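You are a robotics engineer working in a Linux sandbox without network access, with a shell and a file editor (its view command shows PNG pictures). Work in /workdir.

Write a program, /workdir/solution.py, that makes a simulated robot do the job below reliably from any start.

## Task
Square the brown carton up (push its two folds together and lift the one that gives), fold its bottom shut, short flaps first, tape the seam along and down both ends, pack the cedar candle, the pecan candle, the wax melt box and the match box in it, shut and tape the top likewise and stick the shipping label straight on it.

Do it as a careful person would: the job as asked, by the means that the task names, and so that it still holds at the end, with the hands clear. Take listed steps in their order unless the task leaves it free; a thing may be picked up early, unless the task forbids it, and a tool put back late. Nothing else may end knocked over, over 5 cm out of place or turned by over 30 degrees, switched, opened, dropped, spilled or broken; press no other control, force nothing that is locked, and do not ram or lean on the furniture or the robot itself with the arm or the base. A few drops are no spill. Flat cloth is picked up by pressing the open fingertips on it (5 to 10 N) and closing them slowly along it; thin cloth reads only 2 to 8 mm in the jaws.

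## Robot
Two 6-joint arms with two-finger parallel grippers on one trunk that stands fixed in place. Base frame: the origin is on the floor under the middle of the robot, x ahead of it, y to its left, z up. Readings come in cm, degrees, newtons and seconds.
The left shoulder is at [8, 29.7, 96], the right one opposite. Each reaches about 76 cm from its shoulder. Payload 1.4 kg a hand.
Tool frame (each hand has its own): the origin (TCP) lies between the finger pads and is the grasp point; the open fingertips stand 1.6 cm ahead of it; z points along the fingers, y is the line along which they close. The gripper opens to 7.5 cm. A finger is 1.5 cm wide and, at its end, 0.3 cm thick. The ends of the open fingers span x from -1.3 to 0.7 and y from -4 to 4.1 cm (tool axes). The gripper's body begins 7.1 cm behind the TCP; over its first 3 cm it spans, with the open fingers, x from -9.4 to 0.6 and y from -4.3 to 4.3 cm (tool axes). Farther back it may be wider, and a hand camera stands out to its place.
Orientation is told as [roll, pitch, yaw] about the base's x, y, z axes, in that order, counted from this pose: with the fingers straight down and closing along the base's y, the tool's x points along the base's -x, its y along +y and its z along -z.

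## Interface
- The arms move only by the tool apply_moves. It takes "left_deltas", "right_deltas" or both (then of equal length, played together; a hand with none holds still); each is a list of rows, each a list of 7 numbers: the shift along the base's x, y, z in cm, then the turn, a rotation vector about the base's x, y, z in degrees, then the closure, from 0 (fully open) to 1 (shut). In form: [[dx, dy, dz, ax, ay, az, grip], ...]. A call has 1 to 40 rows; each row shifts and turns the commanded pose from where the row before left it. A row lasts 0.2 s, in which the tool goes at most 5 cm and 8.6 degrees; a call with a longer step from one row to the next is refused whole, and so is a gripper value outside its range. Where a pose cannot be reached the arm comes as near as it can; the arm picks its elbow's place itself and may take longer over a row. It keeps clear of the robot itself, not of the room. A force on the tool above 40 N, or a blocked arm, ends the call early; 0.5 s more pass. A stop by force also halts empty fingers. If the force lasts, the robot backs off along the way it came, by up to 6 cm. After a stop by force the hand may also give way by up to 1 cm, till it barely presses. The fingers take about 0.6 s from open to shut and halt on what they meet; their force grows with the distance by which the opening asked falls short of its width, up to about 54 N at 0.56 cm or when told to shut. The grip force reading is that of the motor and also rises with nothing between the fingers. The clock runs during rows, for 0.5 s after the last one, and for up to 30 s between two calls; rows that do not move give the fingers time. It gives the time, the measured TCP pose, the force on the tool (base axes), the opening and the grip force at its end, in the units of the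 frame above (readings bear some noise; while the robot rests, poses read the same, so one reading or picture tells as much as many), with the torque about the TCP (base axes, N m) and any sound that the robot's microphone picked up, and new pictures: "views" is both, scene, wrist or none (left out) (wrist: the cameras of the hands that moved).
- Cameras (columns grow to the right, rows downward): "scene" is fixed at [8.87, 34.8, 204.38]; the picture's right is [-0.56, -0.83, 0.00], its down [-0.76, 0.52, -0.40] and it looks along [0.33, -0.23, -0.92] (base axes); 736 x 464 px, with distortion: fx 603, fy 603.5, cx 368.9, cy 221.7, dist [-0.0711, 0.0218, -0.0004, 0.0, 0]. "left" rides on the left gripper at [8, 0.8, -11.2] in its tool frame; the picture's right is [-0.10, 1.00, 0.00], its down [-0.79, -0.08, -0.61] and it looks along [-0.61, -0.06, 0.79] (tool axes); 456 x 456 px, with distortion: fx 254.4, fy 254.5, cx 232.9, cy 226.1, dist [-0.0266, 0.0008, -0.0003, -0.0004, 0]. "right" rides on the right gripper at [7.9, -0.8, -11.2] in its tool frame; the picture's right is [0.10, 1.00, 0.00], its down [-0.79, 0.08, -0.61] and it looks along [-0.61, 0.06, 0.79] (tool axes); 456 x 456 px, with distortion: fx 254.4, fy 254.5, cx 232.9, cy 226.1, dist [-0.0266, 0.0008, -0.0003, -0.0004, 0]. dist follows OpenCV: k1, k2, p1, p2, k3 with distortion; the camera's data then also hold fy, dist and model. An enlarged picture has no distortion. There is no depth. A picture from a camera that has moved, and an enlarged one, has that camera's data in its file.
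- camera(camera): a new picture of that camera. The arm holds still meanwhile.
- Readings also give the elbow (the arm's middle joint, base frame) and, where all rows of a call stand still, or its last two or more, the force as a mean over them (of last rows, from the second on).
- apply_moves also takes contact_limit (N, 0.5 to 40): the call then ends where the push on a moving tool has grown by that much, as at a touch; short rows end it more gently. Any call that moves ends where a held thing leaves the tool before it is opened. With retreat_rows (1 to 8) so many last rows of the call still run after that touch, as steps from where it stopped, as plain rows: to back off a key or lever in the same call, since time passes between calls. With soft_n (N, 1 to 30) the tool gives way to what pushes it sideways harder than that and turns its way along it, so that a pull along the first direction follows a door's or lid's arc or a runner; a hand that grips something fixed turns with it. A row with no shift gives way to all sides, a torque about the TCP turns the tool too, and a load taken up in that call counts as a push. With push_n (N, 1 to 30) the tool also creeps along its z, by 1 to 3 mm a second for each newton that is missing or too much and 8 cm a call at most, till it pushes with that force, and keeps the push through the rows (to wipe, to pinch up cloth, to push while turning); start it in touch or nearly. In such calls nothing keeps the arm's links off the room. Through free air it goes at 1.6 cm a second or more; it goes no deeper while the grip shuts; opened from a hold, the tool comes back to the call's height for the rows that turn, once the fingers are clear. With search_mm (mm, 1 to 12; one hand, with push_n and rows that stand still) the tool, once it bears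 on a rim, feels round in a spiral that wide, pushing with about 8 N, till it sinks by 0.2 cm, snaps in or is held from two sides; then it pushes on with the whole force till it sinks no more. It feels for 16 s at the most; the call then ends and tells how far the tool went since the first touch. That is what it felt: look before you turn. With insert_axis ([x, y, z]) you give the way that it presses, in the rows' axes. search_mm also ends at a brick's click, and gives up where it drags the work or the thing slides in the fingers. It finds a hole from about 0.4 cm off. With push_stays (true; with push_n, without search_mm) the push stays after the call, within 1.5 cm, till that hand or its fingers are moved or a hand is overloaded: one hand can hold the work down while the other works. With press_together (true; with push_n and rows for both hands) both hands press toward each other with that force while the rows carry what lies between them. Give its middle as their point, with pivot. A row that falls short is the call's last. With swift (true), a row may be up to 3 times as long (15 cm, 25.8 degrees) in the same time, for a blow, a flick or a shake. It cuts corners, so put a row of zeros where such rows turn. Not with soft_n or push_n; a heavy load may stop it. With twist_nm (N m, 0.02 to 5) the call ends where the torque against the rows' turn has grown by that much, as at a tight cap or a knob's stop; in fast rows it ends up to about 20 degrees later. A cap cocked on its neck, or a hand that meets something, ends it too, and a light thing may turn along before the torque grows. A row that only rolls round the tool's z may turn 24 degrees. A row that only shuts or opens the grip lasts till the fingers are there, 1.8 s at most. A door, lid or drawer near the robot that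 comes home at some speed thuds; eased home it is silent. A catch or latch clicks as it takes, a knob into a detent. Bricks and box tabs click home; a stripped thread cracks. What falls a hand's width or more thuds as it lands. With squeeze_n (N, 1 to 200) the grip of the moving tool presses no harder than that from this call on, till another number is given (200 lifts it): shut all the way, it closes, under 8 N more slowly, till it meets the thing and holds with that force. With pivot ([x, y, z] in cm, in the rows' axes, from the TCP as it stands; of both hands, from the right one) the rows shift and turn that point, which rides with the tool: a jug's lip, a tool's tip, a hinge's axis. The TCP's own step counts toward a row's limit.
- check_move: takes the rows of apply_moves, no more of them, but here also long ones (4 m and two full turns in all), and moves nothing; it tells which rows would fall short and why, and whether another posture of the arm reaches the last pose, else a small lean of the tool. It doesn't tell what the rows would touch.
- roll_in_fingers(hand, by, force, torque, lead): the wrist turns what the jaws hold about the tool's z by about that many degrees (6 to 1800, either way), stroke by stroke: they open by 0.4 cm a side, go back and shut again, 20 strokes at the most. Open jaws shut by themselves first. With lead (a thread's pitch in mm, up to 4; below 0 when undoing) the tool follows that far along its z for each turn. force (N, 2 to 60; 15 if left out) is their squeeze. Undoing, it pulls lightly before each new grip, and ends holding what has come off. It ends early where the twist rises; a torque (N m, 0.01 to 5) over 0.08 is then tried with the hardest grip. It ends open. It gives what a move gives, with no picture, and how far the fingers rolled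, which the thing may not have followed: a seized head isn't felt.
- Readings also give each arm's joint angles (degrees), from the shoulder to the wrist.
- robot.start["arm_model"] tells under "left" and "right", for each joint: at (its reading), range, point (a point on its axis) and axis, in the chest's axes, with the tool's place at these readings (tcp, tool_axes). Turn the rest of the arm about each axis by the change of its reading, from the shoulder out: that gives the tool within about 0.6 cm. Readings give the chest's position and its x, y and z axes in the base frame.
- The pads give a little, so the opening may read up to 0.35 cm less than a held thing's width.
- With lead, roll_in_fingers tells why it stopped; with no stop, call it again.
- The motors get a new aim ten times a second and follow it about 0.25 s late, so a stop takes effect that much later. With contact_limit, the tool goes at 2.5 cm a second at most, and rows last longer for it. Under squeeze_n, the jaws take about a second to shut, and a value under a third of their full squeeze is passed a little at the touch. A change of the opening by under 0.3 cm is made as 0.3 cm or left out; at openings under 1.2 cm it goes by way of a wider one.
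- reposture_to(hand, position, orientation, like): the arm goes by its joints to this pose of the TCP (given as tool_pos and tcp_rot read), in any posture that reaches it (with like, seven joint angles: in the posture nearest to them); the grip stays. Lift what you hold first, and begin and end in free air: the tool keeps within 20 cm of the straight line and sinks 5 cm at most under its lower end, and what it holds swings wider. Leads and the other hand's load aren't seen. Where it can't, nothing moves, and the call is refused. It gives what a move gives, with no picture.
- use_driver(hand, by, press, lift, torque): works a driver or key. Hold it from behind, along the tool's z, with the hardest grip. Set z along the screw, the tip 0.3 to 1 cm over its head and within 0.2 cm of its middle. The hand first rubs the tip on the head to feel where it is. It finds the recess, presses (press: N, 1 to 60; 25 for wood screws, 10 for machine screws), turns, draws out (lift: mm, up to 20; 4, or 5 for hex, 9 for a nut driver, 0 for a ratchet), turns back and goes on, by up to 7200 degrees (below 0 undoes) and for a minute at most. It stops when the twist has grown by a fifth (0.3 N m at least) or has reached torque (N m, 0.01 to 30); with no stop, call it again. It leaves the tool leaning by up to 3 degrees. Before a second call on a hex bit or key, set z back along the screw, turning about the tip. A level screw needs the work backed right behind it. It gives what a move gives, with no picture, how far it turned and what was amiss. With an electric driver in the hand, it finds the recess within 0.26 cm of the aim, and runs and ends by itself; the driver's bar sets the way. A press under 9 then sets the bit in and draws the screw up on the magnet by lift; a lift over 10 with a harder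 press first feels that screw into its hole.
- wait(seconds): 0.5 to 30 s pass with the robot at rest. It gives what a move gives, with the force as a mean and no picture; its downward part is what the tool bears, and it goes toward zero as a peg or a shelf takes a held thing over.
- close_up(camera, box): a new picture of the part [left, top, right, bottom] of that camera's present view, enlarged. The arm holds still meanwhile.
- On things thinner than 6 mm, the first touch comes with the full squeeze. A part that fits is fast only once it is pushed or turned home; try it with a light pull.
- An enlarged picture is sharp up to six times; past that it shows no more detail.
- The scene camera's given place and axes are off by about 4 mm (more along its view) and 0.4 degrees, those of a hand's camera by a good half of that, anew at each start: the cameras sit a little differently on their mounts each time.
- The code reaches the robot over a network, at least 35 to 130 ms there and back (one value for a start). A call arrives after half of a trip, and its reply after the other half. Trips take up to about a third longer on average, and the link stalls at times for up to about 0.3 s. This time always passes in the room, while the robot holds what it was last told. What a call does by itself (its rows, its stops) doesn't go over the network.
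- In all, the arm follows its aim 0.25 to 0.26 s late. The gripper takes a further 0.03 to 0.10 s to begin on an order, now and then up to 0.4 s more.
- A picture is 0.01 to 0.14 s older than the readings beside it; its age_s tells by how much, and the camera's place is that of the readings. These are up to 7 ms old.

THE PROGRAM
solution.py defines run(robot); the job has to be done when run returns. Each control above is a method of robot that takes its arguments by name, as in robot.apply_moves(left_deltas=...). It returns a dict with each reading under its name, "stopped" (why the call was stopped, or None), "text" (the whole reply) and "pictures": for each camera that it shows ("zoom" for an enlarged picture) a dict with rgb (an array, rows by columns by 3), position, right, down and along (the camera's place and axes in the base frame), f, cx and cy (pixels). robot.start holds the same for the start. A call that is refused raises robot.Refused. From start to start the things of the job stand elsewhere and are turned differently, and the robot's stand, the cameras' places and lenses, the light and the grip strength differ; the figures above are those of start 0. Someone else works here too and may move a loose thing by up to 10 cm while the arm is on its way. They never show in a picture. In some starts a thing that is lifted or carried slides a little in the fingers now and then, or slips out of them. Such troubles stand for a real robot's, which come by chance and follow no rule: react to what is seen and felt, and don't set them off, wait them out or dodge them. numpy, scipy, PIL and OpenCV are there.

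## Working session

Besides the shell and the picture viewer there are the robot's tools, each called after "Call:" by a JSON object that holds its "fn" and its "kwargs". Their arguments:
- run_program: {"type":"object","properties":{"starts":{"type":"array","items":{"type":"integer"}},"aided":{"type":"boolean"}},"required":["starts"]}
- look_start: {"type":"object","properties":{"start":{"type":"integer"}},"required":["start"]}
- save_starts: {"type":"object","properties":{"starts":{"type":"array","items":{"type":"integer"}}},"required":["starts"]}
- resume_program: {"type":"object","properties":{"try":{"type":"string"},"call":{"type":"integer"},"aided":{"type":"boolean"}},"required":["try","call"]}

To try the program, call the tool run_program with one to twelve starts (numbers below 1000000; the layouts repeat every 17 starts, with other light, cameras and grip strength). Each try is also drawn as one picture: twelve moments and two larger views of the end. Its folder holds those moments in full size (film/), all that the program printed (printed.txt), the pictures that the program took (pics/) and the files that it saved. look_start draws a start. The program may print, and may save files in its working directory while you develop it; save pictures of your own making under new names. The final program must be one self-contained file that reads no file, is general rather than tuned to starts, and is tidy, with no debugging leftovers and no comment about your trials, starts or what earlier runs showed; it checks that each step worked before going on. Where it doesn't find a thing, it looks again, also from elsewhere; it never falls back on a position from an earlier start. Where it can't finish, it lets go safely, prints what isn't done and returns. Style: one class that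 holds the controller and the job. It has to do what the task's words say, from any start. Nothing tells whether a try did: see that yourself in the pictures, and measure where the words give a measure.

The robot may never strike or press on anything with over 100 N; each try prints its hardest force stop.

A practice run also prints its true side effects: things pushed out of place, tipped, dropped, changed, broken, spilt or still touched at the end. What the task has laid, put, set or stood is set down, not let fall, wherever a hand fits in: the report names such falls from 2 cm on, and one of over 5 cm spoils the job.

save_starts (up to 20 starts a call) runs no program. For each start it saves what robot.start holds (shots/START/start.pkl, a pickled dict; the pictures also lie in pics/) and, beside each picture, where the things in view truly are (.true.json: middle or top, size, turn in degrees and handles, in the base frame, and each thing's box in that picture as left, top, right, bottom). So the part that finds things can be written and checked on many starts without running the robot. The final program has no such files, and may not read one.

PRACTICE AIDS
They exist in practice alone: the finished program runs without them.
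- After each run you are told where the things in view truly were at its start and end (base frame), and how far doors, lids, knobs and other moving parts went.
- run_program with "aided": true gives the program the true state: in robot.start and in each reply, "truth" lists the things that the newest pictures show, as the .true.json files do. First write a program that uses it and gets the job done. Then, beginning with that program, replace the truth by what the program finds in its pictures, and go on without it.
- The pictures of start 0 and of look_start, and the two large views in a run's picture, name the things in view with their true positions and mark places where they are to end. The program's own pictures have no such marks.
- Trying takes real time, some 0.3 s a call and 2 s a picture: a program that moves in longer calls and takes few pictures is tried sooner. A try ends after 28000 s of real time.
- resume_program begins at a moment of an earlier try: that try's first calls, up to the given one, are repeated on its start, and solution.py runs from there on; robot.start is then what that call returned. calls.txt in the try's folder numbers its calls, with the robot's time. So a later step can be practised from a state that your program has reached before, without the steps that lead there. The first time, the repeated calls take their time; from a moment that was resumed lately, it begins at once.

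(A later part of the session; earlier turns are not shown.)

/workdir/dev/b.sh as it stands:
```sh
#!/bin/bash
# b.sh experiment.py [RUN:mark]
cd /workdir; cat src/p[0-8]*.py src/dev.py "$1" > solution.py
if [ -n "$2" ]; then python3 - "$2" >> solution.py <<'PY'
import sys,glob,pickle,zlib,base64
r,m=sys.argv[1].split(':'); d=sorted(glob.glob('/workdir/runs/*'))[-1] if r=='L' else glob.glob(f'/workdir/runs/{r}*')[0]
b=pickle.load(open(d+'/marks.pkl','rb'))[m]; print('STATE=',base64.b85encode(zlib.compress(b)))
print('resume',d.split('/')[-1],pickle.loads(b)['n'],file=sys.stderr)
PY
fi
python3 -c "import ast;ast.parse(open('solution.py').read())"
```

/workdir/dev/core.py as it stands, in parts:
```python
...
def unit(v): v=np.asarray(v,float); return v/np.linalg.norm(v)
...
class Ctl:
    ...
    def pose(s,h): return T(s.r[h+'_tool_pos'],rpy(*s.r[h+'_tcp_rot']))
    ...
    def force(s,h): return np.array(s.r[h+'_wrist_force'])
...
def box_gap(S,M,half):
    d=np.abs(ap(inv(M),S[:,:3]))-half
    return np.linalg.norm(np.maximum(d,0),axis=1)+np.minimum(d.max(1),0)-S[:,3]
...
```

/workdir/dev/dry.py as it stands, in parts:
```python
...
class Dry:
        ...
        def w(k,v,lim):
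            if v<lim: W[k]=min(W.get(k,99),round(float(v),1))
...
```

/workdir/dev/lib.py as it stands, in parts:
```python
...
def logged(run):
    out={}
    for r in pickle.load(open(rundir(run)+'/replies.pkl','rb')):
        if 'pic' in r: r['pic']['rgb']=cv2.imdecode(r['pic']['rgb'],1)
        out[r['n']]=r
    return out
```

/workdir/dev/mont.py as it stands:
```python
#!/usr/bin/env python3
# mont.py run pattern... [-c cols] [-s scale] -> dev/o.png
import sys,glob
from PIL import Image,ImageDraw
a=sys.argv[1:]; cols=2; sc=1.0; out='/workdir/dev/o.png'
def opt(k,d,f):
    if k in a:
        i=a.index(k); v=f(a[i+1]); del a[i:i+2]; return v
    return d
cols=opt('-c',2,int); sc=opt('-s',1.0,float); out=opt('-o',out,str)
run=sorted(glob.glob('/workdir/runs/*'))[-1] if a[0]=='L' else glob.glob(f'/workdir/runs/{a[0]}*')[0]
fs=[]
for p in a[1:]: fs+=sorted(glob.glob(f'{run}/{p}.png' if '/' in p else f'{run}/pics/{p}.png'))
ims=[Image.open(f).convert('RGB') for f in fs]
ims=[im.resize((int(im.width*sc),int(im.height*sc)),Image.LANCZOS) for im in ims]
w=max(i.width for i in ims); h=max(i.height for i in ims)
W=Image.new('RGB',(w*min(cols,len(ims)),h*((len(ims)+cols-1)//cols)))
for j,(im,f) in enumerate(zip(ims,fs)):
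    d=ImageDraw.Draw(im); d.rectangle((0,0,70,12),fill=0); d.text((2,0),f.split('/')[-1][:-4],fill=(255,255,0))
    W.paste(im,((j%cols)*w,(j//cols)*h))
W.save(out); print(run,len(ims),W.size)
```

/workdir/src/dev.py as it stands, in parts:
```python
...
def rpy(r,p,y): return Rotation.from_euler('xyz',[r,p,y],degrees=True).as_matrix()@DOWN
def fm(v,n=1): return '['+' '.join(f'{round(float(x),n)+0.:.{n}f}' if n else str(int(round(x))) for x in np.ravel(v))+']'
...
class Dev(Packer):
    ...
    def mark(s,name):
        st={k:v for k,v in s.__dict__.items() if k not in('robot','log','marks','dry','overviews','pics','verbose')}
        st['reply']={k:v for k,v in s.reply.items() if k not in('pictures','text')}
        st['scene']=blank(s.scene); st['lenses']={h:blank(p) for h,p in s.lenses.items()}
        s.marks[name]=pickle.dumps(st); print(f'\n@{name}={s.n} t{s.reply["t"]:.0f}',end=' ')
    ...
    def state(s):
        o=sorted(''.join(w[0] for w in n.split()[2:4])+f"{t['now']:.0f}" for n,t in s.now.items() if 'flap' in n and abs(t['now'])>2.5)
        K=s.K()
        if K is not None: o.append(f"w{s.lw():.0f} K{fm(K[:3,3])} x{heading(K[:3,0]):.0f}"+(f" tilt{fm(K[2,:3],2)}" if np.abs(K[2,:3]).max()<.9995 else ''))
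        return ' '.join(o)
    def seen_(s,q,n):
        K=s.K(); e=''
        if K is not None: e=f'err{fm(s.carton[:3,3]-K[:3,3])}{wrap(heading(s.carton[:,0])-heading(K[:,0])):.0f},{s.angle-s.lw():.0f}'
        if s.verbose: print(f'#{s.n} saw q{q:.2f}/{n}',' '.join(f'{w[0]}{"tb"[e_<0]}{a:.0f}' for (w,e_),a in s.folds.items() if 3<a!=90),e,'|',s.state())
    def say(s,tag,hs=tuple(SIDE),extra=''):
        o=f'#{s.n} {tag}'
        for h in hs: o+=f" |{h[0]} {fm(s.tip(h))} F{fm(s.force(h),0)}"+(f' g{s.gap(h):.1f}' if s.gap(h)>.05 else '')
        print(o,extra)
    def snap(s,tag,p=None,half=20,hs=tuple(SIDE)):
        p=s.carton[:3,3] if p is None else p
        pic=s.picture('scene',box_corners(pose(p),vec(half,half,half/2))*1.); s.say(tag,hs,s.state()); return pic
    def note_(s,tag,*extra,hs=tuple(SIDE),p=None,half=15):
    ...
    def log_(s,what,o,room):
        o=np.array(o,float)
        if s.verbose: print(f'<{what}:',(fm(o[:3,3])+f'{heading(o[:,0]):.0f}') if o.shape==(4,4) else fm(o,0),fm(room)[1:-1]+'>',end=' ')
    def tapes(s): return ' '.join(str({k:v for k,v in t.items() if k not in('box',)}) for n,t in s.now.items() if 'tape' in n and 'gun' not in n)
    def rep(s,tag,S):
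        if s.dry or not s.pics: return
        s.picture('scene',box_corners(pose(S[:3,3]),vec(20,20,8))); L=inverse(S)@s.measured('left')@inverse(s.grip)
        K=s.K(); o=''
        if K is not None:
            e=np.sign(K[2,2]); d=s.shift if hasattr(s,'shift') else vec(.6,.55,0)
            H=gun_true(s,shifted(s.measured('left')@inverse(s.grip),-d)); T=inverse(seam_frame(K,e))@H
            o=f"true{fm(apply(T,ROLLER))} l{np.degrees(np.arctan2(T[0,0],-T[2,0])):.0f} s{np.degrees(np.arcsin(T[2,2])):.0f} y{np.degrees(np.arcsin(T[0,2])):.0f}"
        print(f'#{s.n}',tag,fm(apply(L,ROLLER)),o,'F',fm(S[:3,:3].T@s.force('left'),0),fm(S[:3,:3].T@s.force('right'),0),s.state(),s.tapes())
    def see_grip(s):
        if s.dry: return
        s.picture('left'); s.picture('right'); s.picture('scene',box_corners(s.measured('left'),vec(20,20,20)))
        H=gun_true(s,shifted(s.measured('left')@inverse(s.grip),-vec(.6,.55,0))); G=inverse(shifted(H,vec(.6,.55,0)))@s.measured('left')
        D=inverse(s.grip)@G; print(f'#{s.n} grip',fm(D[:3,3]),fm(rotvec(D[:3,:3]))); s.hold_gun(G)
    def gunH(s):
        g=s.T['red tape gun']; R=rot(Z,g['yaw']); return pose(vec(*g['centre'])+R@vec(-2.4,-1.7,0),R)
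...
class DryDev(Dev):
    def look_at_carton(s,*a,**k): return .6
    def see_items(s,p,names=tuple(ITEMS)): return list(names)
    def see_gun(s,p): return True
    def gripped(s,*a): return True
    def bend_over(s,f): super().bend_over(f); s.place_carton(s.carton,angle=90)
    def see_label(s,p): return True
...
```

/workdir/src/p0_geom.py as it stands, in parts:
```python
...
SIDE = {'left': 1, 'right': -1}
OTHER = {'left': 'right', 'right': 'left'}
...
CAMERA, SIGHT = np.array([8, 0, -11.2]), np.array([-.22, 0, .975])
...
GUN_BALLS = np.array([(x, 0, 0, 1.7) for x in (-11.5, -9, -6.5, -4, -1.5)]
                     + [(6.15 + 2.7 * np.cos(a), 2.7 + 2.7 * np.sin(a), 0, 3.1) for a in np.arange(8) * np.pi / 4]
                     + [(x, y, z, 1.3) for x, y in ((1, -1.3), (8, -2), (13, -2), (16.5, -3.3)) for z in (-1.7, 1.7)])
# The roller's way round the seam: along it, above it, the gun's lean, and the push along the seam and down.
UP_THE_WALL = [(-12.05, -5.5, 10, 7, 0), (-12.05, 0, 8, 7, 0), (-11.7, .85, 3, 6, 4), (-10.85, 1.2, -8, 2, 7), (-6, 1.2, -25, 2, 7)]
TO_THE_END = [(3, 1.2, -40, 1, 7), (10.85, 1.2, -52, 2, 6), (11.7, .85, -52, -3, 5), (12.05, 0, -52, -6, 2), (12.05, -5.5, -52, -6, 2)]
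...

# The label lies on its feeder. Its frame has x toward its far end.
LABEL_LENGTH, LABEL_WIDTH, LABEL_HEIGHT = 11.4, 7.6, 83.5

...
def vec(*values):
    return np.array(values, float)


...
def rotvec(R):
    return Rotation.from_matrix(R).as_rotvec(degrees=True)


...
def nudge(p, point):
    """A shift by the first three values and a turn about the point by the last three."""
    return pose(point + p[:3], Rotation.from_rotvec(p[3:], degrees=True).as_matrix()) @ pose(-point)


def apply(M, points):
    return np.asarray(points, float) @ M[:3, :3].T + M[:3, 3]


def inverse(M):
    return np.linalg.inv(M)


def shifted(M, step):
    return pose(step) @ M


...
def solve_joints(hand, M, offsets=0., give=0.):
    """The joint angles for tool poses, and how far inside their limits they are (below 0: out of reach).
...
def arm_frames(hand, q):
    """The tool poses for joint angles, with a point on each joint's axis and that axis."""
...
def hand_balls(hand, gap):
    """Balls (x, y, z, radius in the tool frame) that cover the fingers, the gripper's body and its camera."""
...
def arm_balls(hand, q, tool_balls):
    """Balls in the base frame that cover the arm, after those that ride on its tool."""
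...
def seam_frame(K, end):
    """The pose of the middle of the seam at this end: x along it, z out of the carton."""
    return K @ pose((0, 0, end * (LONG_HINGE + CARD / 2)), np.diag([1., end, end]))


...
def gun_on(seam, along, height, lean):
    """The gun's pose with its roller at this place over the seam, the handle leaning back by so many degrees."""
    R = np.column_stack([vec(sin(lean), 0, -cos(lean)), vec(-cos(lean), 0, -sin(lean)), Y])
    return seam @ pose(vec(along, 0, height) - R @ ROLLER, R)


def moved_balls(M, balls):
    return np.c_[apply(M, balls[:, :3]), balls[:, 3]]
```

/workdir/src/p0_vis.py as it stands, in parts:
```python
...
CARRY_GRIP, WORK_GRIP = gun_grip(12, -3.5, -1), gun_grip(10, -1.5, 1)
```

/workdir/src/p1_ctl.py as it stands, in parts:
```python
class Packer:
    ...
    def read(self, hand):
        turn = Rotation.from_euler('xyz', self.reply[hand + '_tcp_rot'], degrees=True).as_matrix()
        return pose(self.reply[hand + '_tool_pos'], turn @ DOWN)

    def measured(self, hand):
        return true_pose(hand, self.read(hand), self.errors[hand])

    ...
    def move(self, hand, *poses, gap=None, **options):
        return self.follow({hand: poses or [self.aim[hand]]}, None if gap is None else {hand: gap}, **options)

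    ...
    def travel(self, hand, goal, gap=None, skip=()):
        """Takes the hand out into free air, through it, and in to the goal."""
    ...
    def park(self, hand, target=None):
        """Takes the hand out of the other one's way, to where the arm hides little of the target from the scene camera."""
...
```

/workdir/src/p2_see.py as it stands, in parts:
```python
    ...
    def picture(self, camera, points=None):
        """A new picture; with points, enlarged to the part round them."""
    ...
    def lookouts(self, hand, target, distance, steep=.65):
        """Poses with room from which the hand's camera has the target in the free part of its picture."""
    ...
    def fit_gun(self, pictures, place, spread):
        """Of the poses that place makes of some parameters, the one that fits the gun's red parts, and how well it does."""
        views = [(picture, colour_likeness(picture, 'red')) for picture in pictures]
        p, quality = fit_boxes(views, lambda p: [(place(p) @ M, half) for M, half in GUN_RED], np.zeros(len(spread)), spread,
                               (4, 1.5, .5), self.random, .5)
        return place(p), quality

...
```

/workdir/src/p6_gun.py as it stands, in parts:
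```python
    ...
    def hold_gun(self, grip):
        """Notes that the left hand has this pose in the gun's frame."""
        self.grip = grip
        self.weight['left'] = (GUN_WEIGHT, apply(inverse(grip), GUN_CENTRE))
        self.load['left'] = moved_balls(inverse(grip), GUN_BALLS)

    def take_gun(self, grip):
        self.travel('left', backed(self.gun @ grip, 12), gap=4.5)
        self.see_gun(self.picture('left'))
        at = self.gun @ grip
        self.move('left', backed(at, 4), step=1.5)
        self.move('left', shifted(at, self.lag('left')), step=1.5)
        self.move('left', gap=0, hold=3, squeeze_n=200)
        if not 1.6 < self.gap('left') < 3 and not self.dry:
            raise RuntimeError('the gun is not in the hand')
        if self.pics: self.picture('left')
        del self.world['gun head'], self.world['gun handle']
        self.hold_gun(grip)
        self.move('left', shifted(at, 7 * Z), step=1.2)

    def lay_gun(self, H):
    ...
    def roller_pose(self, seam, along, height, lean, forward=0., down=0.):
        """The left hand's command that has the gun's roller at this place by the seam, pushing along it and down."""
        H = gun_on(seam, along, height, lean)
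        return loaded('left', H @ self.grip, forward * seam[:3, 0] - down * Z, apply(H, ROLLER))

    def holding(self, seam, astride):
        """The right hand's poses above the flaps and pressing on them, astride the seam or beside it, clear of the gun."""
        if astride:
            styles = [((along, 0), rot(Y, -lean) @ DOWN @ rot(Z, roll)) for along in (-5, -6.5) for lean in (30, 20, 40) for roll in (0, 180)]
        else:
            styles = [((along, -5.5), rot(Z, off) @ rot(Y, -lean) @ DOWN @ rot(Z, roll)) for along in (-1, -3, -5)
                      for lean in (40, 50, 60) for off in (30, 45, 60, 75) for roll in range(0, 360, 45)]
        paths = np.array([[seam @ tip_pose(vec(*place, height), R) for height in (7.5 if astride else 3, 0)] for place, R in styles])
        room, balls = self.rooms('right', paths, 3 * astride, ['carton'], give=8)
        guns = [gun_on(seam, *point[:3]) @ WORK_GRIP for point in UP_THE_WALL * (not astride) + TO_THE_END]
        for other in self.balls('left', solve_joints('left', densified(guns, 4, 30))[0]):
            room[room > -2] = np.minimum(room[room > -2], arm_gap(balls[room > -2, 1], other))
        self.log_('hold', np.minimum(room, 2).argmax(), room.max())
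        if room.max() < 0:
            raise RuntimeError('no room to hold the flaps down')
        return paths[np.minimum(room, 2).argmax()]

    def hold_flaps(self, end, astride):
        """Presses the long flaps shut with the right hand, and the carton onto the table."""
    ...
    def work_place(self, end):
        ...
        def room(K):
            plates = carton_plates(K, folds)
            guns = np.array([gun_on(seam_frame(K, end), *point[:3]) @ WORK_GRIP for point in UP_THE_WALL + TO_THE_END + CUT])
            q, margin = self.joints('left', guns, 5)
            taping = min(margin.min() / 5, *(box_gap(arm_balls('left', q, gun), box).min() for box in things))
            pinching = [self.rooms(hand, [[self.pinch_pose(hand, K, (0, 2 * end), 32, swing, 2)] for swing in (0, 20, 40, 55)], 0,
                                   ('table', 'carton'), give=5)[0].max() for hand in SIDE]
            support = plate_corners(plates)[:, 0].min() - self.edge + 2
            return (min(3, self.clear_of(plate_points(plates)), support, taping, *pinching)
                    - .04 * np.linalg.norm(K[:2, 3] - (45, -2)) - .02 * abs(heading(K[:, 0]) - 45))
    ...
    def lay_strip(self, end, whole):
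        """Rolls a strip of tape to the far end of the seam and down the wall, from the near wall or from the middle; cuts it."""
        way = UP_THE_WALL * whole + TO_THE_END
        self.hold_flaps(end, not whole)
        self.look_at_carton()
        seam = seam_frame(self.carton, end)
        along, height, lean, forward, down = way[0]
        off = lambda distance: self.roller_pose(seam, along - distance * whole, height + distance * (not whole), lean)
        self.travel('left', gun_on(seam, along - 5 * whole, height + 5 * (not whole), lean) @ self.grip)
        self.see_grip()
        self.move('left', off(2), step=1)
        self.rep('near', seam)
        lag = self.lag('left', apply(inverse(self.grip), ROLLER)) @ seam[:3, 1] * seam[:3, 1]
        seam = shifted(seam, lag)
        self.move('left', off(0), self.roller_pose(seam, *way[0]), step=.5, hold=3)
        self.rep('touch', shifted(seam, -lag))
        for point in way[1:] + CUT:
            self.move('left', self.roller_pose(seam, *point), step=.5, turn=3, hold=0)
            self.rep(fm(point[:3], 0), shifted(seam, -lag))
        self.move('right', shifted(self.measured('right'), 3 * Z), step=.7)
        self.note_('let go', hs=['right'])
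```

```bash
cd /workdir && python3 - <<'EOF'
p='src/p6_gun.py'; s=open(p).read()
s=s.replace('''    def take_gun(self, grip):''','''    def see_grip(self):
        """Sees how the gun sits in the fingers."""
        M, grip = self.measured('left'), self.grip
        H, quality = self.fit_gun([self.picture('left')], lambda p: M @ nudge(p, np.zeros(3)) @ inverse(grip), (.6, .1, .4, 1, 10, 1))
        self.log_('grip', rotvec((inverse(grip) @ inverse(H) @ M)[:3, :3]), quality * 10)
        if quality > .5:
            self.hold_gun(inverse(H) @ M)

    def take_gun(self, grip):''')
s=s.replace('''        self.move('right', shifted(self.measured('right'), 3 * Z), step=.7)
''','''        self.move('right', self.measured('right'), shifted(self.measured('right'), 3 * Z), step=.7)
''')
open(p,'w').write(s)
p='src/dev.py'; s=open(p).read()
i=s.index('    def see_grip(s):'); j=s.index('    def gunH(s)')
s=s[:i]+s[j:]
s=s.replace("    def see_gun(s,p): return True\n","    def see_gun(s,p): return True\n    def see_grip(s): pass\n")
s=s.replace('''fm(S[:3,:3].T@s.force('right'),0),s.state(),s.tapes())''','''s.changed())''')
s=s.replace('''    def tapes(s):''','''    def changed(s):
        now=s.state(); was=getattr(s,'was',''); s.was=now
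        import re; sp=lambda t: re.findall(r'[^ \\[]+(?:\\[[^\\]]*\\])?',t)
        return ' '.join(w for w in sp(now) if w not in sp(was))
    def tapes(s):''')
s=s.replace("e,'|',s.state())","e,'|',s.changed())").replace("s.say(tag,hs,s.state())","s.say(tag,hs,s.changed())")
s=s.replace('''' '.join(f'{w[0]}{"tb"[e_<0]}{a:.0f}' for (w,e_),a in s.folds.items() if 3<a!=90)''','''' '.join(f'{w[0]}{"tb"[e_<0]}{a:.0f}' for (w,e_),a in s.folds.items() if 3<a and a not in(90,92))''')
open(p,'w').write(s)
p='src/p0_geom.py'; s=open(p).read()
i=s.index('UP_THE_WALL ='); j=s.index('CUT =')
s=s[:i]+'''UP_THE_WALL = [(-12.05, -5.5, 10, 7, 0), (-12.05, -1.5, 8, 6, 0), (-12.05, 0, 6, 3, 0), (-10.85, 1.2, -2, 0, 3),
               (-9, 1.2, -12, 0, 7), (-6, 1.2, -25, 1, 7)]
TO_THE_END = [(3, 1.2, -40, 1, 7), (9, 1.2, -50, 0, 6), (10.85, 1.2, -52, 0, 3), (12.05, 0, -52, -3, 0),
              (12.05, -1.5, -52, -6, 0), (12.05, -5.5, -52, -6, 1)]
'''+s[j:]
open(p,'w').write(s)
EOF
cat > dev/f5.py <<'EOF'
def wall_pics(c,end):
    S=seam_frame(c.carton,end)
    for h,s in (('right',-1),('left',1)):
        c.park(OTHER[h],c.carton[:3,3])
        t=apply(S,(s*10.85,0,-2)); best=[]
        for d in (22,28):
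            for _ in range(4):
                P,q=c.lookouts(h,t,d,.3); best+=[((M[:3,:3]@SIGHT)@S[:3,0]*s,M) for M in P]
        v,M=min(best,key=lambda b:b[0]); print('view',fm(v,2),end=' '); c.travel(h,M); c.picture(h)
def experiment(c):
    c.pics=True
    c.lay_strip(-1,True); c.mark('strip2')
    c.park('right',c.carton[:3,3]); c.see_grip(); c.lay_gun(c.gun); c.look_at_carton(); c.mark('taped')
    wall_pics(c,-1)
EOF
dev/b.sh dev/f5.py 059:strip1 && time python3 dev/dry.py 5 -v | cut -c1-200
```

```text
<hold: [257] 2.4> <hold: [257] 2.4> 
@strip2=295 t470 
@taped=303 t470 view [-0.94] view [-0.70] 274:r:carton back -1=-0.5 r:carton right -1=-0.5 r:carton back=-0.6 | 275:r:carton back=-0.9 r:carton back -1=-0.8 r:carton right -1=-0.6 r:carton right=-0.9 resume 059_start5 269

real	0m6.727s
user	0m6.568s
sys	0m0.352s
```

Call:
{"fn": "resume_program", "kwargs": {"try": "059_start5", "call": 269, "aided": true}}

```text
start 5: the program crashed; ended at 496 s after 16 calls; force stops 0; side effects: order carton back bottom is still touched; order gun is still touched; picture: runs/060_start5/film.png
truly, at the start (base frame, cm): brown carton middle [46.2, 3.0, 76.2], turned -92.0 degrees; cedar candle middle [62.0, 29.4, 78.3], turned -91.0 degrees; brown carton inside top [41.7, 3.2, 83.6], turned -92.0 degrees; pecan candle middle [54.0, 20.6, 78.3], turned -91.0 degrees; wax melt box middle [62.0, 20.4, 77.8], turned -91.0 degrees; match box middle [54.0, 29.7, 77.5], turned -91.0 degrees; shipping label middle [49.3, -35.9, 83.5], turned -118.0 degrees; brown carton back bottom flap middle [36.8, -11.1, 77.1], turned to 0.0 degrees (shut 90.0, open 0.0); brown carton back wall middle [45.6, -11.5, 77.1], turned to 178.0 degrees (shut 90.0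, open 0.0); brown carton front bottom flap middle [37.5, 3.4, 76.2], turned to 0.0 degrees (shut 90.0, open 0.0); brown carton left bottom flap middle [38.0, 6.6, 76.8], turned to 0.0 degrees (shut 90.0, open 0.0); brown carton left wall middle [46.3, 6.3, 76.8], turned to 2.0 degrees (shut 90.0, open 0.0); brown carton back top flap middle [54.3, -11.8, 77.1], turned to 0.0 degrees (shut 90.0, open 0.0); brown carton front top flap middle [55.0, 2.6, 76.2], turned to 0.0 degrees (shut 90.0, open 0.0); brown carton left top flap middle [54.7, 5.9, 76.8], turned to 0.0 degrees (shut 90.0, open 0.0); teal t-shirt middle [49.1, 63.9, 79.1], its own corners (two of the hem, then the upper outer ends) [[45.9, 62.8, 76.9], [48.5, 62.2, 76.1], [54.9, 55.3, 76.1], [46.4, 73.9, 76.2]], the middle of its top edge [53.4, 65.6, 76.2], 21% lying open
truly, at the end (base frame, cm): brown carton middle [40.9, 2.1, 88.4], turned -129.0 degrees; cedar candle middle [62.0, 29.4, 78.3], turned -91.0 degrees; brown carton inside top [46.8, -2.6, 92.9], turned -129.0 degrees; pecan candle middle [54.0, 20.6, 78.3], turned -91.0 degrees; wax melt box middle [62.0, 20.4, 77.8], turned -91.0 degrees; match box middle [54.0, 29.7, 77.5], turned -91.0 degrees; shipping label middle [49.3, -35.9, 83.5], turned -118.0 degrees; brown carton right bottom flap middle [42.4, -8.2, 93.0], turned to 91.1 degrees (shut 90.0, open 0.0); red tape gun middle [29.9, -20.6, 101.6], turned 38.0 degrees; brown carton back bottom flap middle [49.5, -5.1, 93.4], turned to 90.4 degrees (shut 90.0, open 0.0); brown carton back wall middle [52.4, -7.4, 88.4], turned to 91.0 degrees (shut 90.0, open 0.0); brown carton right wall middle [40.0, -11.0, 88.4], turned to 89.0 degrees (shut 90.0, open 0.0); brown carton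 front bottom flap middle [43.8, -0.2, 93.4], turned to 90.4 degrees (shut 90.0, open 0.0); brown carton left bottom flap middle [51.0, 2.8, 93.0], turned to 90.9 degrees (shut 90.0, open 0.0); brown carton right top flap middle [40.0, -11.0, 80.0], turned to -0.0 degrees (shut 90.0, open 0.0); brown carton back top flap middle [52.4, -7.4, 79.6], turned to -0.0 degrees (shut 90.0, open 0.0)
truly, parts that move: brown carton back bottom flap turns from 90 (shut) to 0 (open) degrees: 0 at the start, 0 to 90.4 on the way, 90.4 at the end; brown carton back wall turns from 90 (shut) to 0 (open) degrees: 178 at the start, 45 to 178 on the way, 91 at the end; brown carton front bottom flap turns from 90 (shut) to 0 (open) degrees: 0 at the start, -2.5 to 90.4 on the way, 90.4 at the end; brown carton left bottom flap turns from 90 (shut) to 0 (open) degrees: 0 at the start, 0 to 172 on the way, 90.9 at the end; brown carton left wall turns from 90 (shut) to 0 (open) degrees: 2 at the start, 2 to 135 on the way, 89 at the end; brown carton back top flap turns from 90 (shut) to 0 (open) degrees: 0 at the start, -0.7 to 7.4 on the way, -0 at the end; brown carton front top flap turns from 90 (shut) to 0 (open) degrees: 0 at the start, -1.9 to 8.3 on the way, 1.8 at the end; brown carton left top flap turns from 90 (shut) to 0 (open) degrees: 0 at the start, 0 to 0 on the way, 0 at the end
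<hold: [257] 2.4> #273 saw q0.52/1  err[0.6 0.5 0.0]0,0 | bb90 fb90 lb91 rb91 w89 K[46.7 -2.6 88.4] x52
<hold: [257] 2.6> #277 saw q0.50/1  err[0.6 0.5 0.0]-0,0 | 
<hold: [257] 2.6> #281 saw q0.53/1  err[0.6 0.5 0.1]0,-0 | K[46.7 -2.7 88.4] x51
  #283 STOP None [('left ', 'row 6 (row 6: the arm would meet the other arm; short by 1.5 cm and 0.0 degrees)')]
  #284 STOP None [('left ', 'row 1 (row 1: the arm would meet the other arm; short by 1.5 cm and 3.0 degrees)')]
  #285 STOP None [('left ', 'row 1 (row 1: the arm would meet the other arm; short by 1.7 cm and 3.0 degrees)')]
Traceback (most recent call last):
  File "solution.py", line 1695, in run
    try: experiment(c)
         ~~~~~~~~~~^^^
  File "solution.py", line 1728, in experiment
    c.lay_strip(-1,True); c.mark('strip2')
    ~~~~~~~~~~~^^^^^^^^^
  File "solution.py", line 1581, in lay_strip
    self.travel('left', gun_on(seam, along - 5 * whole, height + 5 * (not whole), lean) @ self.grip)
    ~~~~~~~~~~~^^^^^^^^^^^^^^^^^^^^^^^^^^^^^^^^^^^^^^^^^^^^^^^^^^^^^^^^^^^^^^^^^^^^^^^^^^^^^^^^^^^^^
  File "solution.py", line 905, in travel
    raise RuntimeError(f'the {hand} hand is held up on its way')
RuntimeError: the left hand is held up on its way
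```

```bash
cd /workdir && cat > dev/near.py <<'EOF'
exec(open('/workdir/dev/lib.py').read())
L=logged(sys.argv[1])
for n in map(int,sys.argv[2:]):
    r=L[n]; B={}
    for h in SIDE:
        M=pose(r[h+'_tool_pos'],rpy(*r[h+'_tcp_rot'])); tb=hand_balls(h,r[h+'_finger_gap']); nh=len(tb)
        if h=='left' and 1.6<r['left_finger_gap']<3: tb=np.vstack([tb,moved_balls(inverse(WORK_GRIP),GUN_BALLS)])
        B[h]=arm_balls(h,solve_joints(h,M)[0],tb); print(h,fm(M[:3,3]),fm(r[h+'_joint angles'],0),len(tb))
    d=np.linalg.norm(B['left'][:,None,:3]-B['right'][None,:,:3],axis=-1)-B['left'][:,None,3]-B['right'][None,:,3]
    for k in np.argsort(d.ravel())[:5]:
        i,j=np.unravel_index(k,d.shape); print(i,j,fm(B['left'][i]),fm(B['right'][j]),fm(d[i,j]))
    d[nh:-11]=99
    for k in np.argsort(d.ravel())[:3]:
        i,j=np.unravel_index(k,d.shape); print('no gun',i,j,fm(B['left'][i]),fm(B['right'][j]),fm(d[i,j]))
EOF
python3 dev/near.py 060 283; python3 dev/mont.py 060 'film/11*' -c 1
```

```text
left [30.7 -19.4 106.9] [74 18 0 100 -19 126 0] 69
right [48.0 -12.1 94.4] [6 35 0 81 44 34 -14] 48
25 51 [24.6 -19.7 115.7 1.0] [23.0 -28.2 117.6 5.0] [2.8]
48 53 [29.7 -20.1 116.8 1.7] [30.0 -27.4 120.9 3.9] [2.8]
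48 54 [29.7 -20.1 116.8 1.7] [34.4 -26.9 118.7 3.9] [2.9]
36 51 [23.2 -18.8 115.6 1.3] [23.0 -28.2 117.6 5.0] [3.3]
49 54 [29.9 -19.9 114.3 1.7] [34.4 -26.9 118.7 3.9] [3.8]
no gun 25 51 [24.6 -19.7 115.7 1.0] [23.0 -28.2 117.6 5.0] [2.8]
no gun 36 51 [23.2 -18.8 115.6 1.3] [23.0 -28.2 117.6 5.0] [3.3]
no gun 24 51 [24.5 -19.3 113.2 1.0] [23.0 -28.2 117.6 5.0] [4.0]
/workdir/runs/060_start5 1 (640, 400)
```

View /workdir/dev/o.png

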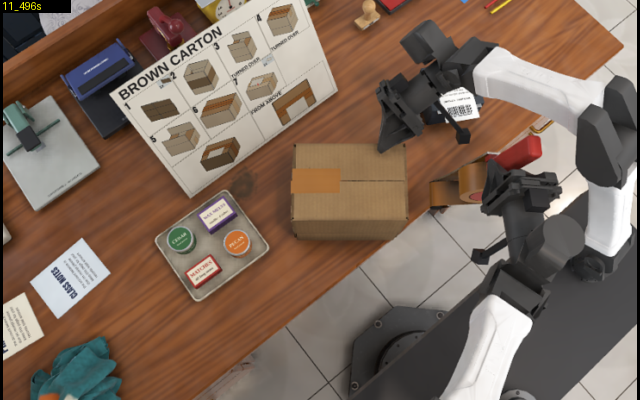

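```bash
cd /workdir && python3 - <<'EOF'
p='src/p0_geom.py'; s=open(p).read()
i=s.index('UP_THE_WALL ='); j=s.index('\n# The label lies')
s=s[:i]+'''ONTO_THE_TOP = [(3, 5, -40, 0, 0), (3, 3, -40, 0, 0), (3, 1.2, -40, 0, 0), (3, 1.2, -40, 0, 7)]
UP_THE_WALL = [(-15, -5.5, 0, 0, 0), (-13.5, -5.5, 3, 0, 0), (-12.05, -5.5, 6, 0, 0), (-12.05, -5.5, 6, 7, 0),
               (-12.05, -1.5, 6, 6, 0), (-12.05, 0, 5, 3, 0), (-10.85, 1.2, -2, 0, 3), (-9, 1.2, -12, 0, 7),
               (-6, 1.2, -25, 1, 7), (3, 1.2, -40, 1, 7)]
DOWN_THE_WALL = [(9, 1.2, -50, 0, 6), (10.85, 1.2, -52, 0, 3), (12.05, 0, -52, -3, 0), (12.05, -1.5, -52, -6, 0),
                 (12.05, -5.5, -52, -6, 1)]
CUT = [(12.05, -5.5, -40, -3, 2), (13.5, -5.5, -25, 0, 3), (16, -5.5, -10, 0, 3), (18, -1, -10, 0, 0)]
'''+s[j:]
open(p,'w').write(s)
p='src/p6_gun.py'; s=open(p).read()
s=s.replace("UP_THE_WALL * (not astride) + TO_THE_END]","(ONTO_THE_TOP if astride else UP_THE_WALL) + DOWN_THE_WALL]").replace("UP_THE_WALL + TO_THE_END + CUT","UP_THE_WALL + DOWN_THE_WALL + CUT")
i=s.index("        way = UP_THE_WALL * whole"); j=s.index("        self.move('right', self.measured('right'), shifted")
s=s[:i]+'''        away, near, touch, press, *way = (UP_THE_WALL if whole else ONTO_THE_TOP) + DOWN_THE_WALL + CUT
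        self.hold_flaps(end, not whole)
        self.look_at_carton()
        seam = seam_frame(self.carton, end)
        self.travel('left', self.roller_pose(seam, *away))
        self.see_grip()
        self.move('left', self.roller_pose(seam, *near), step=1)
        self.rep('near', seam)
        self.move('left', self.roller_pose(seam, *touch), self.roller_pose(seam, *press), step=.5, hold=3)
        self.rep('touch', seam)
        for point in way:
            self.move('left', self.roller_pose(seam, *point), step=.5, turn=3, hold=0)
            self.rep(fm(point[:3], 0), seam)
'''+s[j:]
open(p,'w').write(s)
EOF
dev/b.sh dev/f5.py 059:strip1 && time python3 dev/dry.py 5 -v | tr '|' '\n' | grep -v "^ *[0-9]*:.:carton" | cut -c1-200
```

```text
<hold: [161] 2.6> <hold: [161] 2.6> 
@strip2=295 t470 
@taped=303 t470 view [-0.94] view [-0.70] 274:r:carton back -1=-0.5 r:carton right -1=-0.5 r:carton back=-0.6 
 300:l:table=-0.3 
 301:l:table=-0.2 
 302:l:table=-0.2 (40 calls)resume 059_start5 269

real	0m6.158s
user	0m5.924s
sys	0m0.430s
```

Call:
{"fn": "resume_program", "kwargs": {"try": "059_start5", "call": 269, "aided": true}}

```text
start 5: the program crashed; ended at 497 s after 16 calls; force stops 0; side effects: order carton back bottom is still touched; order gun is still touched; picture: runs/061_start5/film.png
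truly, at the start (base frame, cm): brown carton middle [46.2, 3.0, 76.2], turned -92.0 degrees; cedar candle middle [62.0, 29.4, 78.3], turned -91.0 degrees; brown carton inside top [41.7, 3.2, 83.6], turned -92.0 degrees; pecan candle middle [54.0, 20.6, 78.3], turned -91.0 degrees; wax melt box middle [62.0, 20.4, 77.8], turned -91.0 degrees; match box middle [54.0, 29.7, 77.5], turned -91.0 degrees; shipping label middle [49.3, -35.9, 83.5], turned -118.0 degrees; brown carton back bottom flap middle [36.8, -11.1, 77.1], turned to 0.0 degrees (shut 90.0, open 0.0); brown carton back wall middle [45.6, -11.5, 77.1], turned to 178.0 degrees (shut 90.0, open 0.0); brown carton front bottom flap middle [37.5, 3.4, 76.2], turned to 0.0 degrees (shut 90.0, open 0.0); brown carton left bottom flap middle [38.0, 6.6, 76.8], turned to 0.0 degrees (shut 90.0, open 0.0); brown carton left wall middle [46.3, 6.3, 76.8], turned to 2.0 degrees (shut 90.0, open 0.0); brown carton back top flap middle [54.3, -11.8, 77.1], turned to 0.0 degrees (shut 90.0, open 0.0); brown carton front top flap middle [55.0, 2.6, 76.2], turned to 0.0 degrees (shut 90.0, open 0.0); brown carton left top flap middle [54.7, 5.9, 76.8], turned to 0.0 degrees (shut 90.0, open 0.0); teal t-shirt middle [49.1, 63.9, 79.1], its own corners (two of the hem, then the upper outer ends) [[45.9, 62.8, 76.9], [48.5, 62.2, 76.1], [54.9, 55.3, 76.1], [46.4, 73.9, 76.2]], the middle of its top edge [53.4, 65.6, 76.2], 21% lying open
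truly, at the end (base frame, cm): brown carton middle [40.9, 2.1, 88.4], turned -129.0 degrees; cedar candle middle [62.0, 29.4, 78.3], turned -91.0 degrees; brown carton inside top [46.7, -2.5, 92.9], turned -129.0 degrees; pecan candle middle [54.0, 20.6, 78.3], turned -91.0 degrees; wax melt box middle [62.0, 20.4, 77.8], turned -91.0 degrees; match box middle [54.0, 29.7, 77.5], turned -91.0 degrees; shipping label middle [49.3, -35.9, 83.5], turned -118.0 degrees; brown carton back bottom flap middle [49.5, -5.0, 93.4], turned to 90.4 degrees (shut 90.0, open 0.0); brown carton back wall middle [52.4, -7.3, 88.4], turned to 91.0 degrees (shut 90.0, open 0.0); red tape gun middle [33.1, -17.8, 102.9], turned -32.0 degrees; brown carton right bottom flap middle [42.3, -8.1, 93.0], turned to 91.1 degrees (shut 90.0, open 0.0); brown carton front bottom flap middle [43.8, -0.2, 93.4], turned to 90.4 degrees (shut 90.0, open 0.0); brown carton left bottom flap middle [51.0, 2.9, 93.0], turned to 90.8 degrees (shut 90.0, open 0.0); brown carton right wall middle [40.0, -11.0, 88.4], turned to 89.0 degrees (shut 90.0, open 0.0); brown carton back top flap middle [52.4, -7.4, 79.6], turned to -0.5 degrees (shut 90.0, open 0.0); brown carton left wall middle [53.3, 5.7, 88.4], turned to 89.0 degrees (shut 90.0, open 0.0)
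truly, parts that move: brown carton back bottom flap turns from 90 (shut) to 0 (open) degrees: 0 at the start, 0 to 90.4 on the way, 90.4 at the end; brown carton back wall turns from 90 (shut) to 0 (open) degrees: 178 at the start, 91 to 178 on the way, 91 at the end; brown carton front bottom flap turns from 90 (shut) to 0 (open) degrees: 0 at the start, 0 to 90.4 on the way, 90.4 at the end; brown carton left bottom flap turns from 90 (shut) to 0 (open) degrees: 0 at the start, 0 to 91.2 on the way, 90.8 at the end; brown carton left wall turns from 90 (shut) to 0 (open) degrees: 2 at the start, 2 to 89 on the way, 89 at the end; brown carton back top flap turns from 90 (shut) to 0 (open) degrees: 0 at the start, -0.5 to 0 on the way, -0.5 at the end; brown carton front top flap turns from 90 (shut) to 0 (open) degrees: 0 at the start, 0 to 1.8 on the way, 1.7 at the end; brown carton left top flap turns from 90 (shut) to 0 (open) degrees: 0 at the start, 0 to 0 on the way, 0 at the end
<hold: [161] 2.6> #273 saw q0.52/1  err[0.6 0.5 0.1]0,0 | bb90 fb90 lb91 rb91 w89 K[46.6 -2.6 88.4] x52
<hold: [65] 2.6> #277 saw q0.51/1  err[0.6 0.5 0.1]-0,0 | 
<hold: [65] 2.6> #281 saw q0.50/1  err[0.6 0.5 0.1]-0,0 | 
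  #283 STOP None [('left ', 'row 2 (row 2: the arm would meet the other arm; short by 0.9 cm and 0.0 degrees)')]
  #284 STOP None [('left ', 'row 1 (row 1: the arm would meet the other arm; short by 1.7 cm and 3.0 degrees)')]
  #285 STOP None [('left ', 'row 1 (row 1: the arm would meet the other arm; short by 1.9 cm and 3.0 degrees)')]
Traceback (most recent call last):
  File "solution.py", line 1693, in run
    try: experiment(c)
         ~~~~~~~~~~^^^
  File "solution.py", line 1726, in experiment
    c.lay_strip(-1,True); c.mark('strip2')
    ~~~~~~~~~~~^^^^^^^^^
  File "solution.py", line 1581, in lay_strip
    self.travel('left', self.roller_pose(seam, *away))
    ~~~~~~~~~~~^^^^^^^^^^^^^^^^^^^^^^^^^^^^^^^^^^^^^^^
  File "solution.py", line 907, in travel
    raise RuntimeError(f'the {hand} hand is held up on its way')
RuntimeError: the left hand is held up on its way
```

```bash
cd /workdir && python3 dev/near.py 061 282 283 285; tail -5 runs/061_start5/calls.txt | cut -c1-300
```

```text
left [33.6 -15.2 108.8] [66 9 0 108 -18 116 8] 69
right [50.8 -9.1 94.3] [10 41 0 72 42 35 -9] 48
49 54 [33.7 -14.6 116.2 1.7] [36.2 -25.0 117.7 3.9] [5.2]
48 54 [33.7 -14.4 118.7 1.7] [36.2 -25.0 117.7 3.9] [5.3]
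50 54 [33.6 -14.8 113.7 1.7] [36.2 -25.0 117.7 3.9] [5.6]
65 47 [36.0 -15.9 94.2 1.3] [42.9 -21.5 95.2 1.8] [5.9]
48 53 [33.7 -14.4 118.7 1.7] [31.7 -25.7 119.6 3.9] [5.9]
no gun 24 51 [28.1 -14.0 115.7 1.0] [25.0 -26.8 116.0 5.0] [7.2]
no gun 25 53 [28.5 -14.1 118.1 1.0] [31.7 -25.7 119.6 3.9] [7.2]
no gun 25 52 [28.5 -14.1 118.1 1.0] [27.3 -26.5 121.5 4.6] [7.3]
left [34.3 -16.1 107.4] [66 12 0 106 -19 116 8] 69
right [50.8 -9.1 94.3] [10 41 0 72 42 35 -9] 48
48 54 [34.5 -15.4 117.4 1.7] [36.2 -25.0 117.7 3.9] [4.1]
49 54 [34.4 -15.6 114.9 1.7] [36.2 -25.0 117.7 3.9] [4.4]
49 55 [34.4 -15.6 114.9 1.7] [40.7 -24.2 115.8 3.9] [5.1]
50 54 [34.4 -15.7 112.4 1.7] [36.2 -25.0 117.7 3.9] [5.2]
65 47 [36.7 -16.5 92.8 1.3] [42.9 -21.5 95.2 1.8] [5.3]
no gun 25 53 [29.3 -15.1 116.8 1.0] [31.7 -25.7 119.6 3.9] [6.3]
no gun 25 51 [29.3 -15.1 116.8 1.0] [25.0 -26.8 116.0 5.0] [6.5]
no gun 24 51 [28.9 -15.0 114.3 1.0] [25.0 -26.8 116.0 5.0] [6.5]
left [34.4 -16.2 107.9] [66 12 0 106 -19 116 8] 69
right [50.8 -9.1 94.3] [10 41 0 72 42 35 -9] 48
48 54 [34.5 -15.5 117.8 1.7] [36.2 -25.0 117.7 3.9] [4.1]
49 54 [34.4 -15.6 115.3 1.7] [36.2 -25.0 117.7 3.9] [4.2]
50 54 [34.4 -15.8 112.8 1.7] [36.2 -25.0 117.7 3.9] [4.9]
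65 47 [36.7 -16.7 93.3 1.3] [42.9 -21.5 95.2 1.8] [4.9]
49 55 [34.4 -15.6 115.3 1.7] [40.7 -24.2 115.8 3.9] [5.0]
no gun 25 53 [29.3 -15.2 117.3 1.0] [31.7 -25.7 119.6 3.9] [6.2]
no gun 24 51 [28.9 -15.1 114.8 1.0] [25.0 -26.8 116.0 5.0] [6.4]
no gun 25 51 [29.3 -15.2 117.3 1.0] [25.0 -26.8 116.0 5.0] [6.5]
281 485.4 s close_up
282 493.8 s apply_moves
283 494.8 s apply_moves
284 495.7 s apply_moves
285 496.6 s apply_moves
```

```bash
cd /workdir && cat > dev/t.py <<'EOF'
exec(open('/workdir/dev/lib.py').read())
for run,n in (('060',283),('060',285),('061',282),('061',283),('061',285),('059',250)):
    r=logged(run)[n]; M={h:pose(r[h+'_tool_pos'],rpy(*r[h+'_tcp_rot'])) for h in SIDE}
    B=arm_balls('right',solve_joints('right',M['right'])[0],hand_balls('right',r['right_finger_gap']))
    H=M['left']@inverse(WORK_GRIP); box=(H@pose((2.4,1.7,0)),vec(15.4,6.3,2.9))
    g=np.array([box_gap(b[None],box) for b in B]); k=np.argsort(g)[:4]; print(run,n,[(int(j),fm(g[j]),fm(apply(inverse(H),B[j,:3]),0)) for j in k])
    _,P,_=arm_frames('right',solve_joints('right',M['right'])[0]); line=np.linspace(P[2],P[3],30); print('  forearm axis to box',fm(box_gap(np.c_[line,0*line[:,0]],box)))
EOF
python3 dev/t.py
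```

```text
060 283 [(51, '[-2.6]', '[-13 10 0]'), (53, '[-0.3]', '[-16 5 -5]'), (52, '[0.9]', '[-19 8 -2]'), (57, '[1.0]', '[-9 13 3]')]
  forearm axis to box [-0.1]
060 285 [(51, '[-2.7]', '[-13 10 0]'), (53, '[-0.3]', '[-16 5 -5]'), (57, '[0.9]', '[-9 13 2]'), (52, '[0.9]', '[-19 8 -2]')]
  forearm axis to box [-0.1]
061 282 [(53, '[-0.5]', '[-11 10 -6]'), (52, '[1.0]', '[-13 14 -3]'), (54, '[1.7]', '[-10 7 -9]'), (51, '[1.9]', '[-8 15 -1]')]
  forearm axis to box [3.1]
061 283 [(53, '[-1.5]', '[-13 10 -4]'), (54, '[0.5]', '[-11 6 -7]'), (52, '[1.0]', '[-15 13 -1]'), (51, '[1.7]', '[-9 15 0]')]
  forearm axis to box [2.1]
061 285 [(53, '[-1.6]', '[-12 10 -4]'), (54, '[0.5]', '[-11 6 -7]'), (52, '[0.8]', '[-14 13 -1]'), (51, '[1.7]', '[-9 15 0]')]
  forearm axis to box [2.0]
059 250 [(29, '[-1.9]', '[14 7 1]'), (28, '[-1.3]', '[17 8 2]'), (37, '[-0.5]', '[15 9 -2]'), (38, '[-0.5]', '[14 9 1]')]
  forearm axis to box [17.2]
```

```bash
cd /workdir && cat > dev/f6.py <<'EOF'
def experiment(c):
    c.reply=c.robot.start; rng=np.random.default_rng(1); out=[]
    for h in SIDE: c.aim[h],c.sent[h]=c.measured(h),c.read(h)
    c.move('right',shifted(c.aim['right'],3*Z)); c.move('left',shifted(c.aim['left'],(-2,3,3)))
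    def probes(N):
      for k in range(N):
        n=30; d={}
        t=unit(vec(*rng.uniform((15,-30,92),(52,-10,125)))-c.read('left')[:3,3])
        d['left']=np.r_[t*.5,rng.normal(size=3)*.6]; d['right']=np.r_[rng.normal(size=3)*.1,rng.normal(size=3)*.4]
        r=c.robot.check_move(**{h+'_deltas':[[*d[h],c.closure[h]]]*n for h in SIDE})
        out.append(({h:c.sent[h] for h in SIDE},d,r['text']))
    probes(60); print(out[0][2][:500])
    c.travel('left',shifted(gun_on(seam_frame(c.carton,-1),0,6,-25),(-2,4,0))@c.grip); probes(60)
    pickle.dump(out,open('probe.pkl','wb'))
EOF
dev/b.sh dev/f6.py 059:strip1
```

```text
resume 059_start5 269
```

Call:
{"fn": "resume_program", "kwargs": {"try": "061_start5", "call": 282}}

```text
start 5: the program ran to its end; ended at 507 s after 123 calls; force stops 0; side effects: order carton back bottom is still touched; order gun is still touched; picture: runs/062_start5/film.png
truly, at the start (base frame, cm): brown carton middle [46.2, 3.0, 76.2], turned -92.0 degrees; cedar candle middle [62.0, 29.4, 78.3], turned -91.0 degrees; brown carton inside top [41.7, 3.2, 83.6], turned -92.0 degrees; pecan candle middle [54.0, 20.6, 78.3], turned -91.0 degrees; wax melt box middle [62.0, 20.4, 77.8], turned -91.0 degrees; match box middle [54.0, 29.7, 77.5], turned -91.0 degrees; shipping label middle [49.3, -35.9, 83.5], turned -118.0 degrees; brown carton back bottom flap middle [36.8, -11.1, 77.1], turned to 0.0 degrees (shut 90.0, open 0.0); brown carton back wall middle [45.6, -11.5, 77.1], turned to 178.0 degrees (shut 90.0, open 0.0); brown carton front bottom flap middle [37.5, 3.4, 76.2], turned to 0.0 degrees (shut 90.0, open 0.0); brown carton left bottom flap middle [38.0, 6.6, 76.8], turned to 0.0 degrees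 (shut 90.0, open 0.0); brown carton left wall middle [46.3, 6.3, 76.8], turned to 2.0 degrees (shut 90.0, open 0.0); brown carton back top flap middle [54.3, -11.8, 77.1], turned to 0.0 degrees (shut 90.0, open 0.0); brown carton front top flap middle [55.0, 2.6, 76.2], turned to 0.0 degrees (shut 90.0, open 0.0); brown carton left top flap middle [54.7, 5.9, 76.8], turned to 0.0 degrees (shut 90.0, open 0.0); teal t-shirt middle [49.1, 63.9, 79.1], its own corners (two of the hem, then the upper outer ends) [[45.9, 62.8, 76.9], [48.5, 62.2, 76.1], [54.9, 55.3, 76.1], [46.4, 73.9, 76.2]], the middle of its top edge [53.4, 65.6, 76.2], 21% lying open
truly, at the end (base frame, cm): brown carton middle [41.4, 1.7, 88.4], turned -129.0 degrees; cedar candle middle [62.0, 29.4, 78.3], turned -91.0 degrees; brown carton inside top [47.2, -2.9, 92.8], turned -129.0 degrees; pecan candle middle [54.0, 20.6, 78.3], turned -91.0 degrees; wax melt box middle [62.0, 20.4, 77.8], turned -91.0 degrees; match box middle [54.0, 29.7, 77.5], turned -91.0 degrees; shipping label middle [49.3, -35.9, 83.5], turned -118.0 degrees; brown carton back bottom flap middle [50.0, -5.5, 93.4], turned to 90.4 degrees (shut 90.0, open 0.0); red tape gun middle [46.5, 2.0, 118.4], turned -112.0 degrees; brown carton right bottom flap middle [42.9, -8.6, 93.0], turned to 91.1 degrees (shut 90.0, open 0.0); brown carton back wall middle [52.9, -7.8, 88.4], turned to 91.0 degrees (shut 90.0, open 0.0); brown carton front bottom flap middle [44.3, -0.6, 93.4], turned to 90.3 degrees (shut 90.0, open 0.0); brown carton right wall middle [40.5, -11.4, 88.4], turned to 89.0 degrees (shut 90.0, open 0.0); brown carton front top flap middle [41.4, 1.7, 79.6], turned to 0.2 degrees (shut 90.0, open 0.0);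 brown carton left top flap middle [53.8, 5.3, 80.0], turned to 0.0 degrees (shut 90.0, open 0.0); leaflet middle [79.0, 1.9, 89.3], turned -90.0 degrees
truly, parts that move: brown carton back bottom flap turns from 90 (shut) to 0 (open) degrees: 0 at the start, 0 to 90.4 on the way, 90.4 at the end; brown carton back wall turns from 90 (shut) to 0 (open) degrees: 178 at the start, 91 to 178 on the way, 91 at the end; brown carton front bottom flap turns from 90 (shut) to 0 (open) degrees: 0 at the start, 0 to 90.4 on the way, 90.3 at the end; brown carton left bottom flap turns from 90 (shut) to 0 (open) degrees: 0 at the start, 0 to 91.2 on the way, 90.7 at the end; brown carton left wall turns from 90 (shut) to 0 (open) degrees: 2 at the start, 2 to 89 on the way, 89 at the end; brown carton back top flap turns from 90 (shut) to 0 (open) degrees: 0 at the start, 0 to 0 on the way, 0 at the end; brown carton front top flap turns from 90 (shut) to 0 (open) degrees: 0 at the start, 0 to 1.8 on the way, 0.2 at the end; brown carton left top flap turns from 90 (shut) to 0 (open) degrees: 0 at the start, 0 to 0 on the way, 0 at the end
every row is in reach
```

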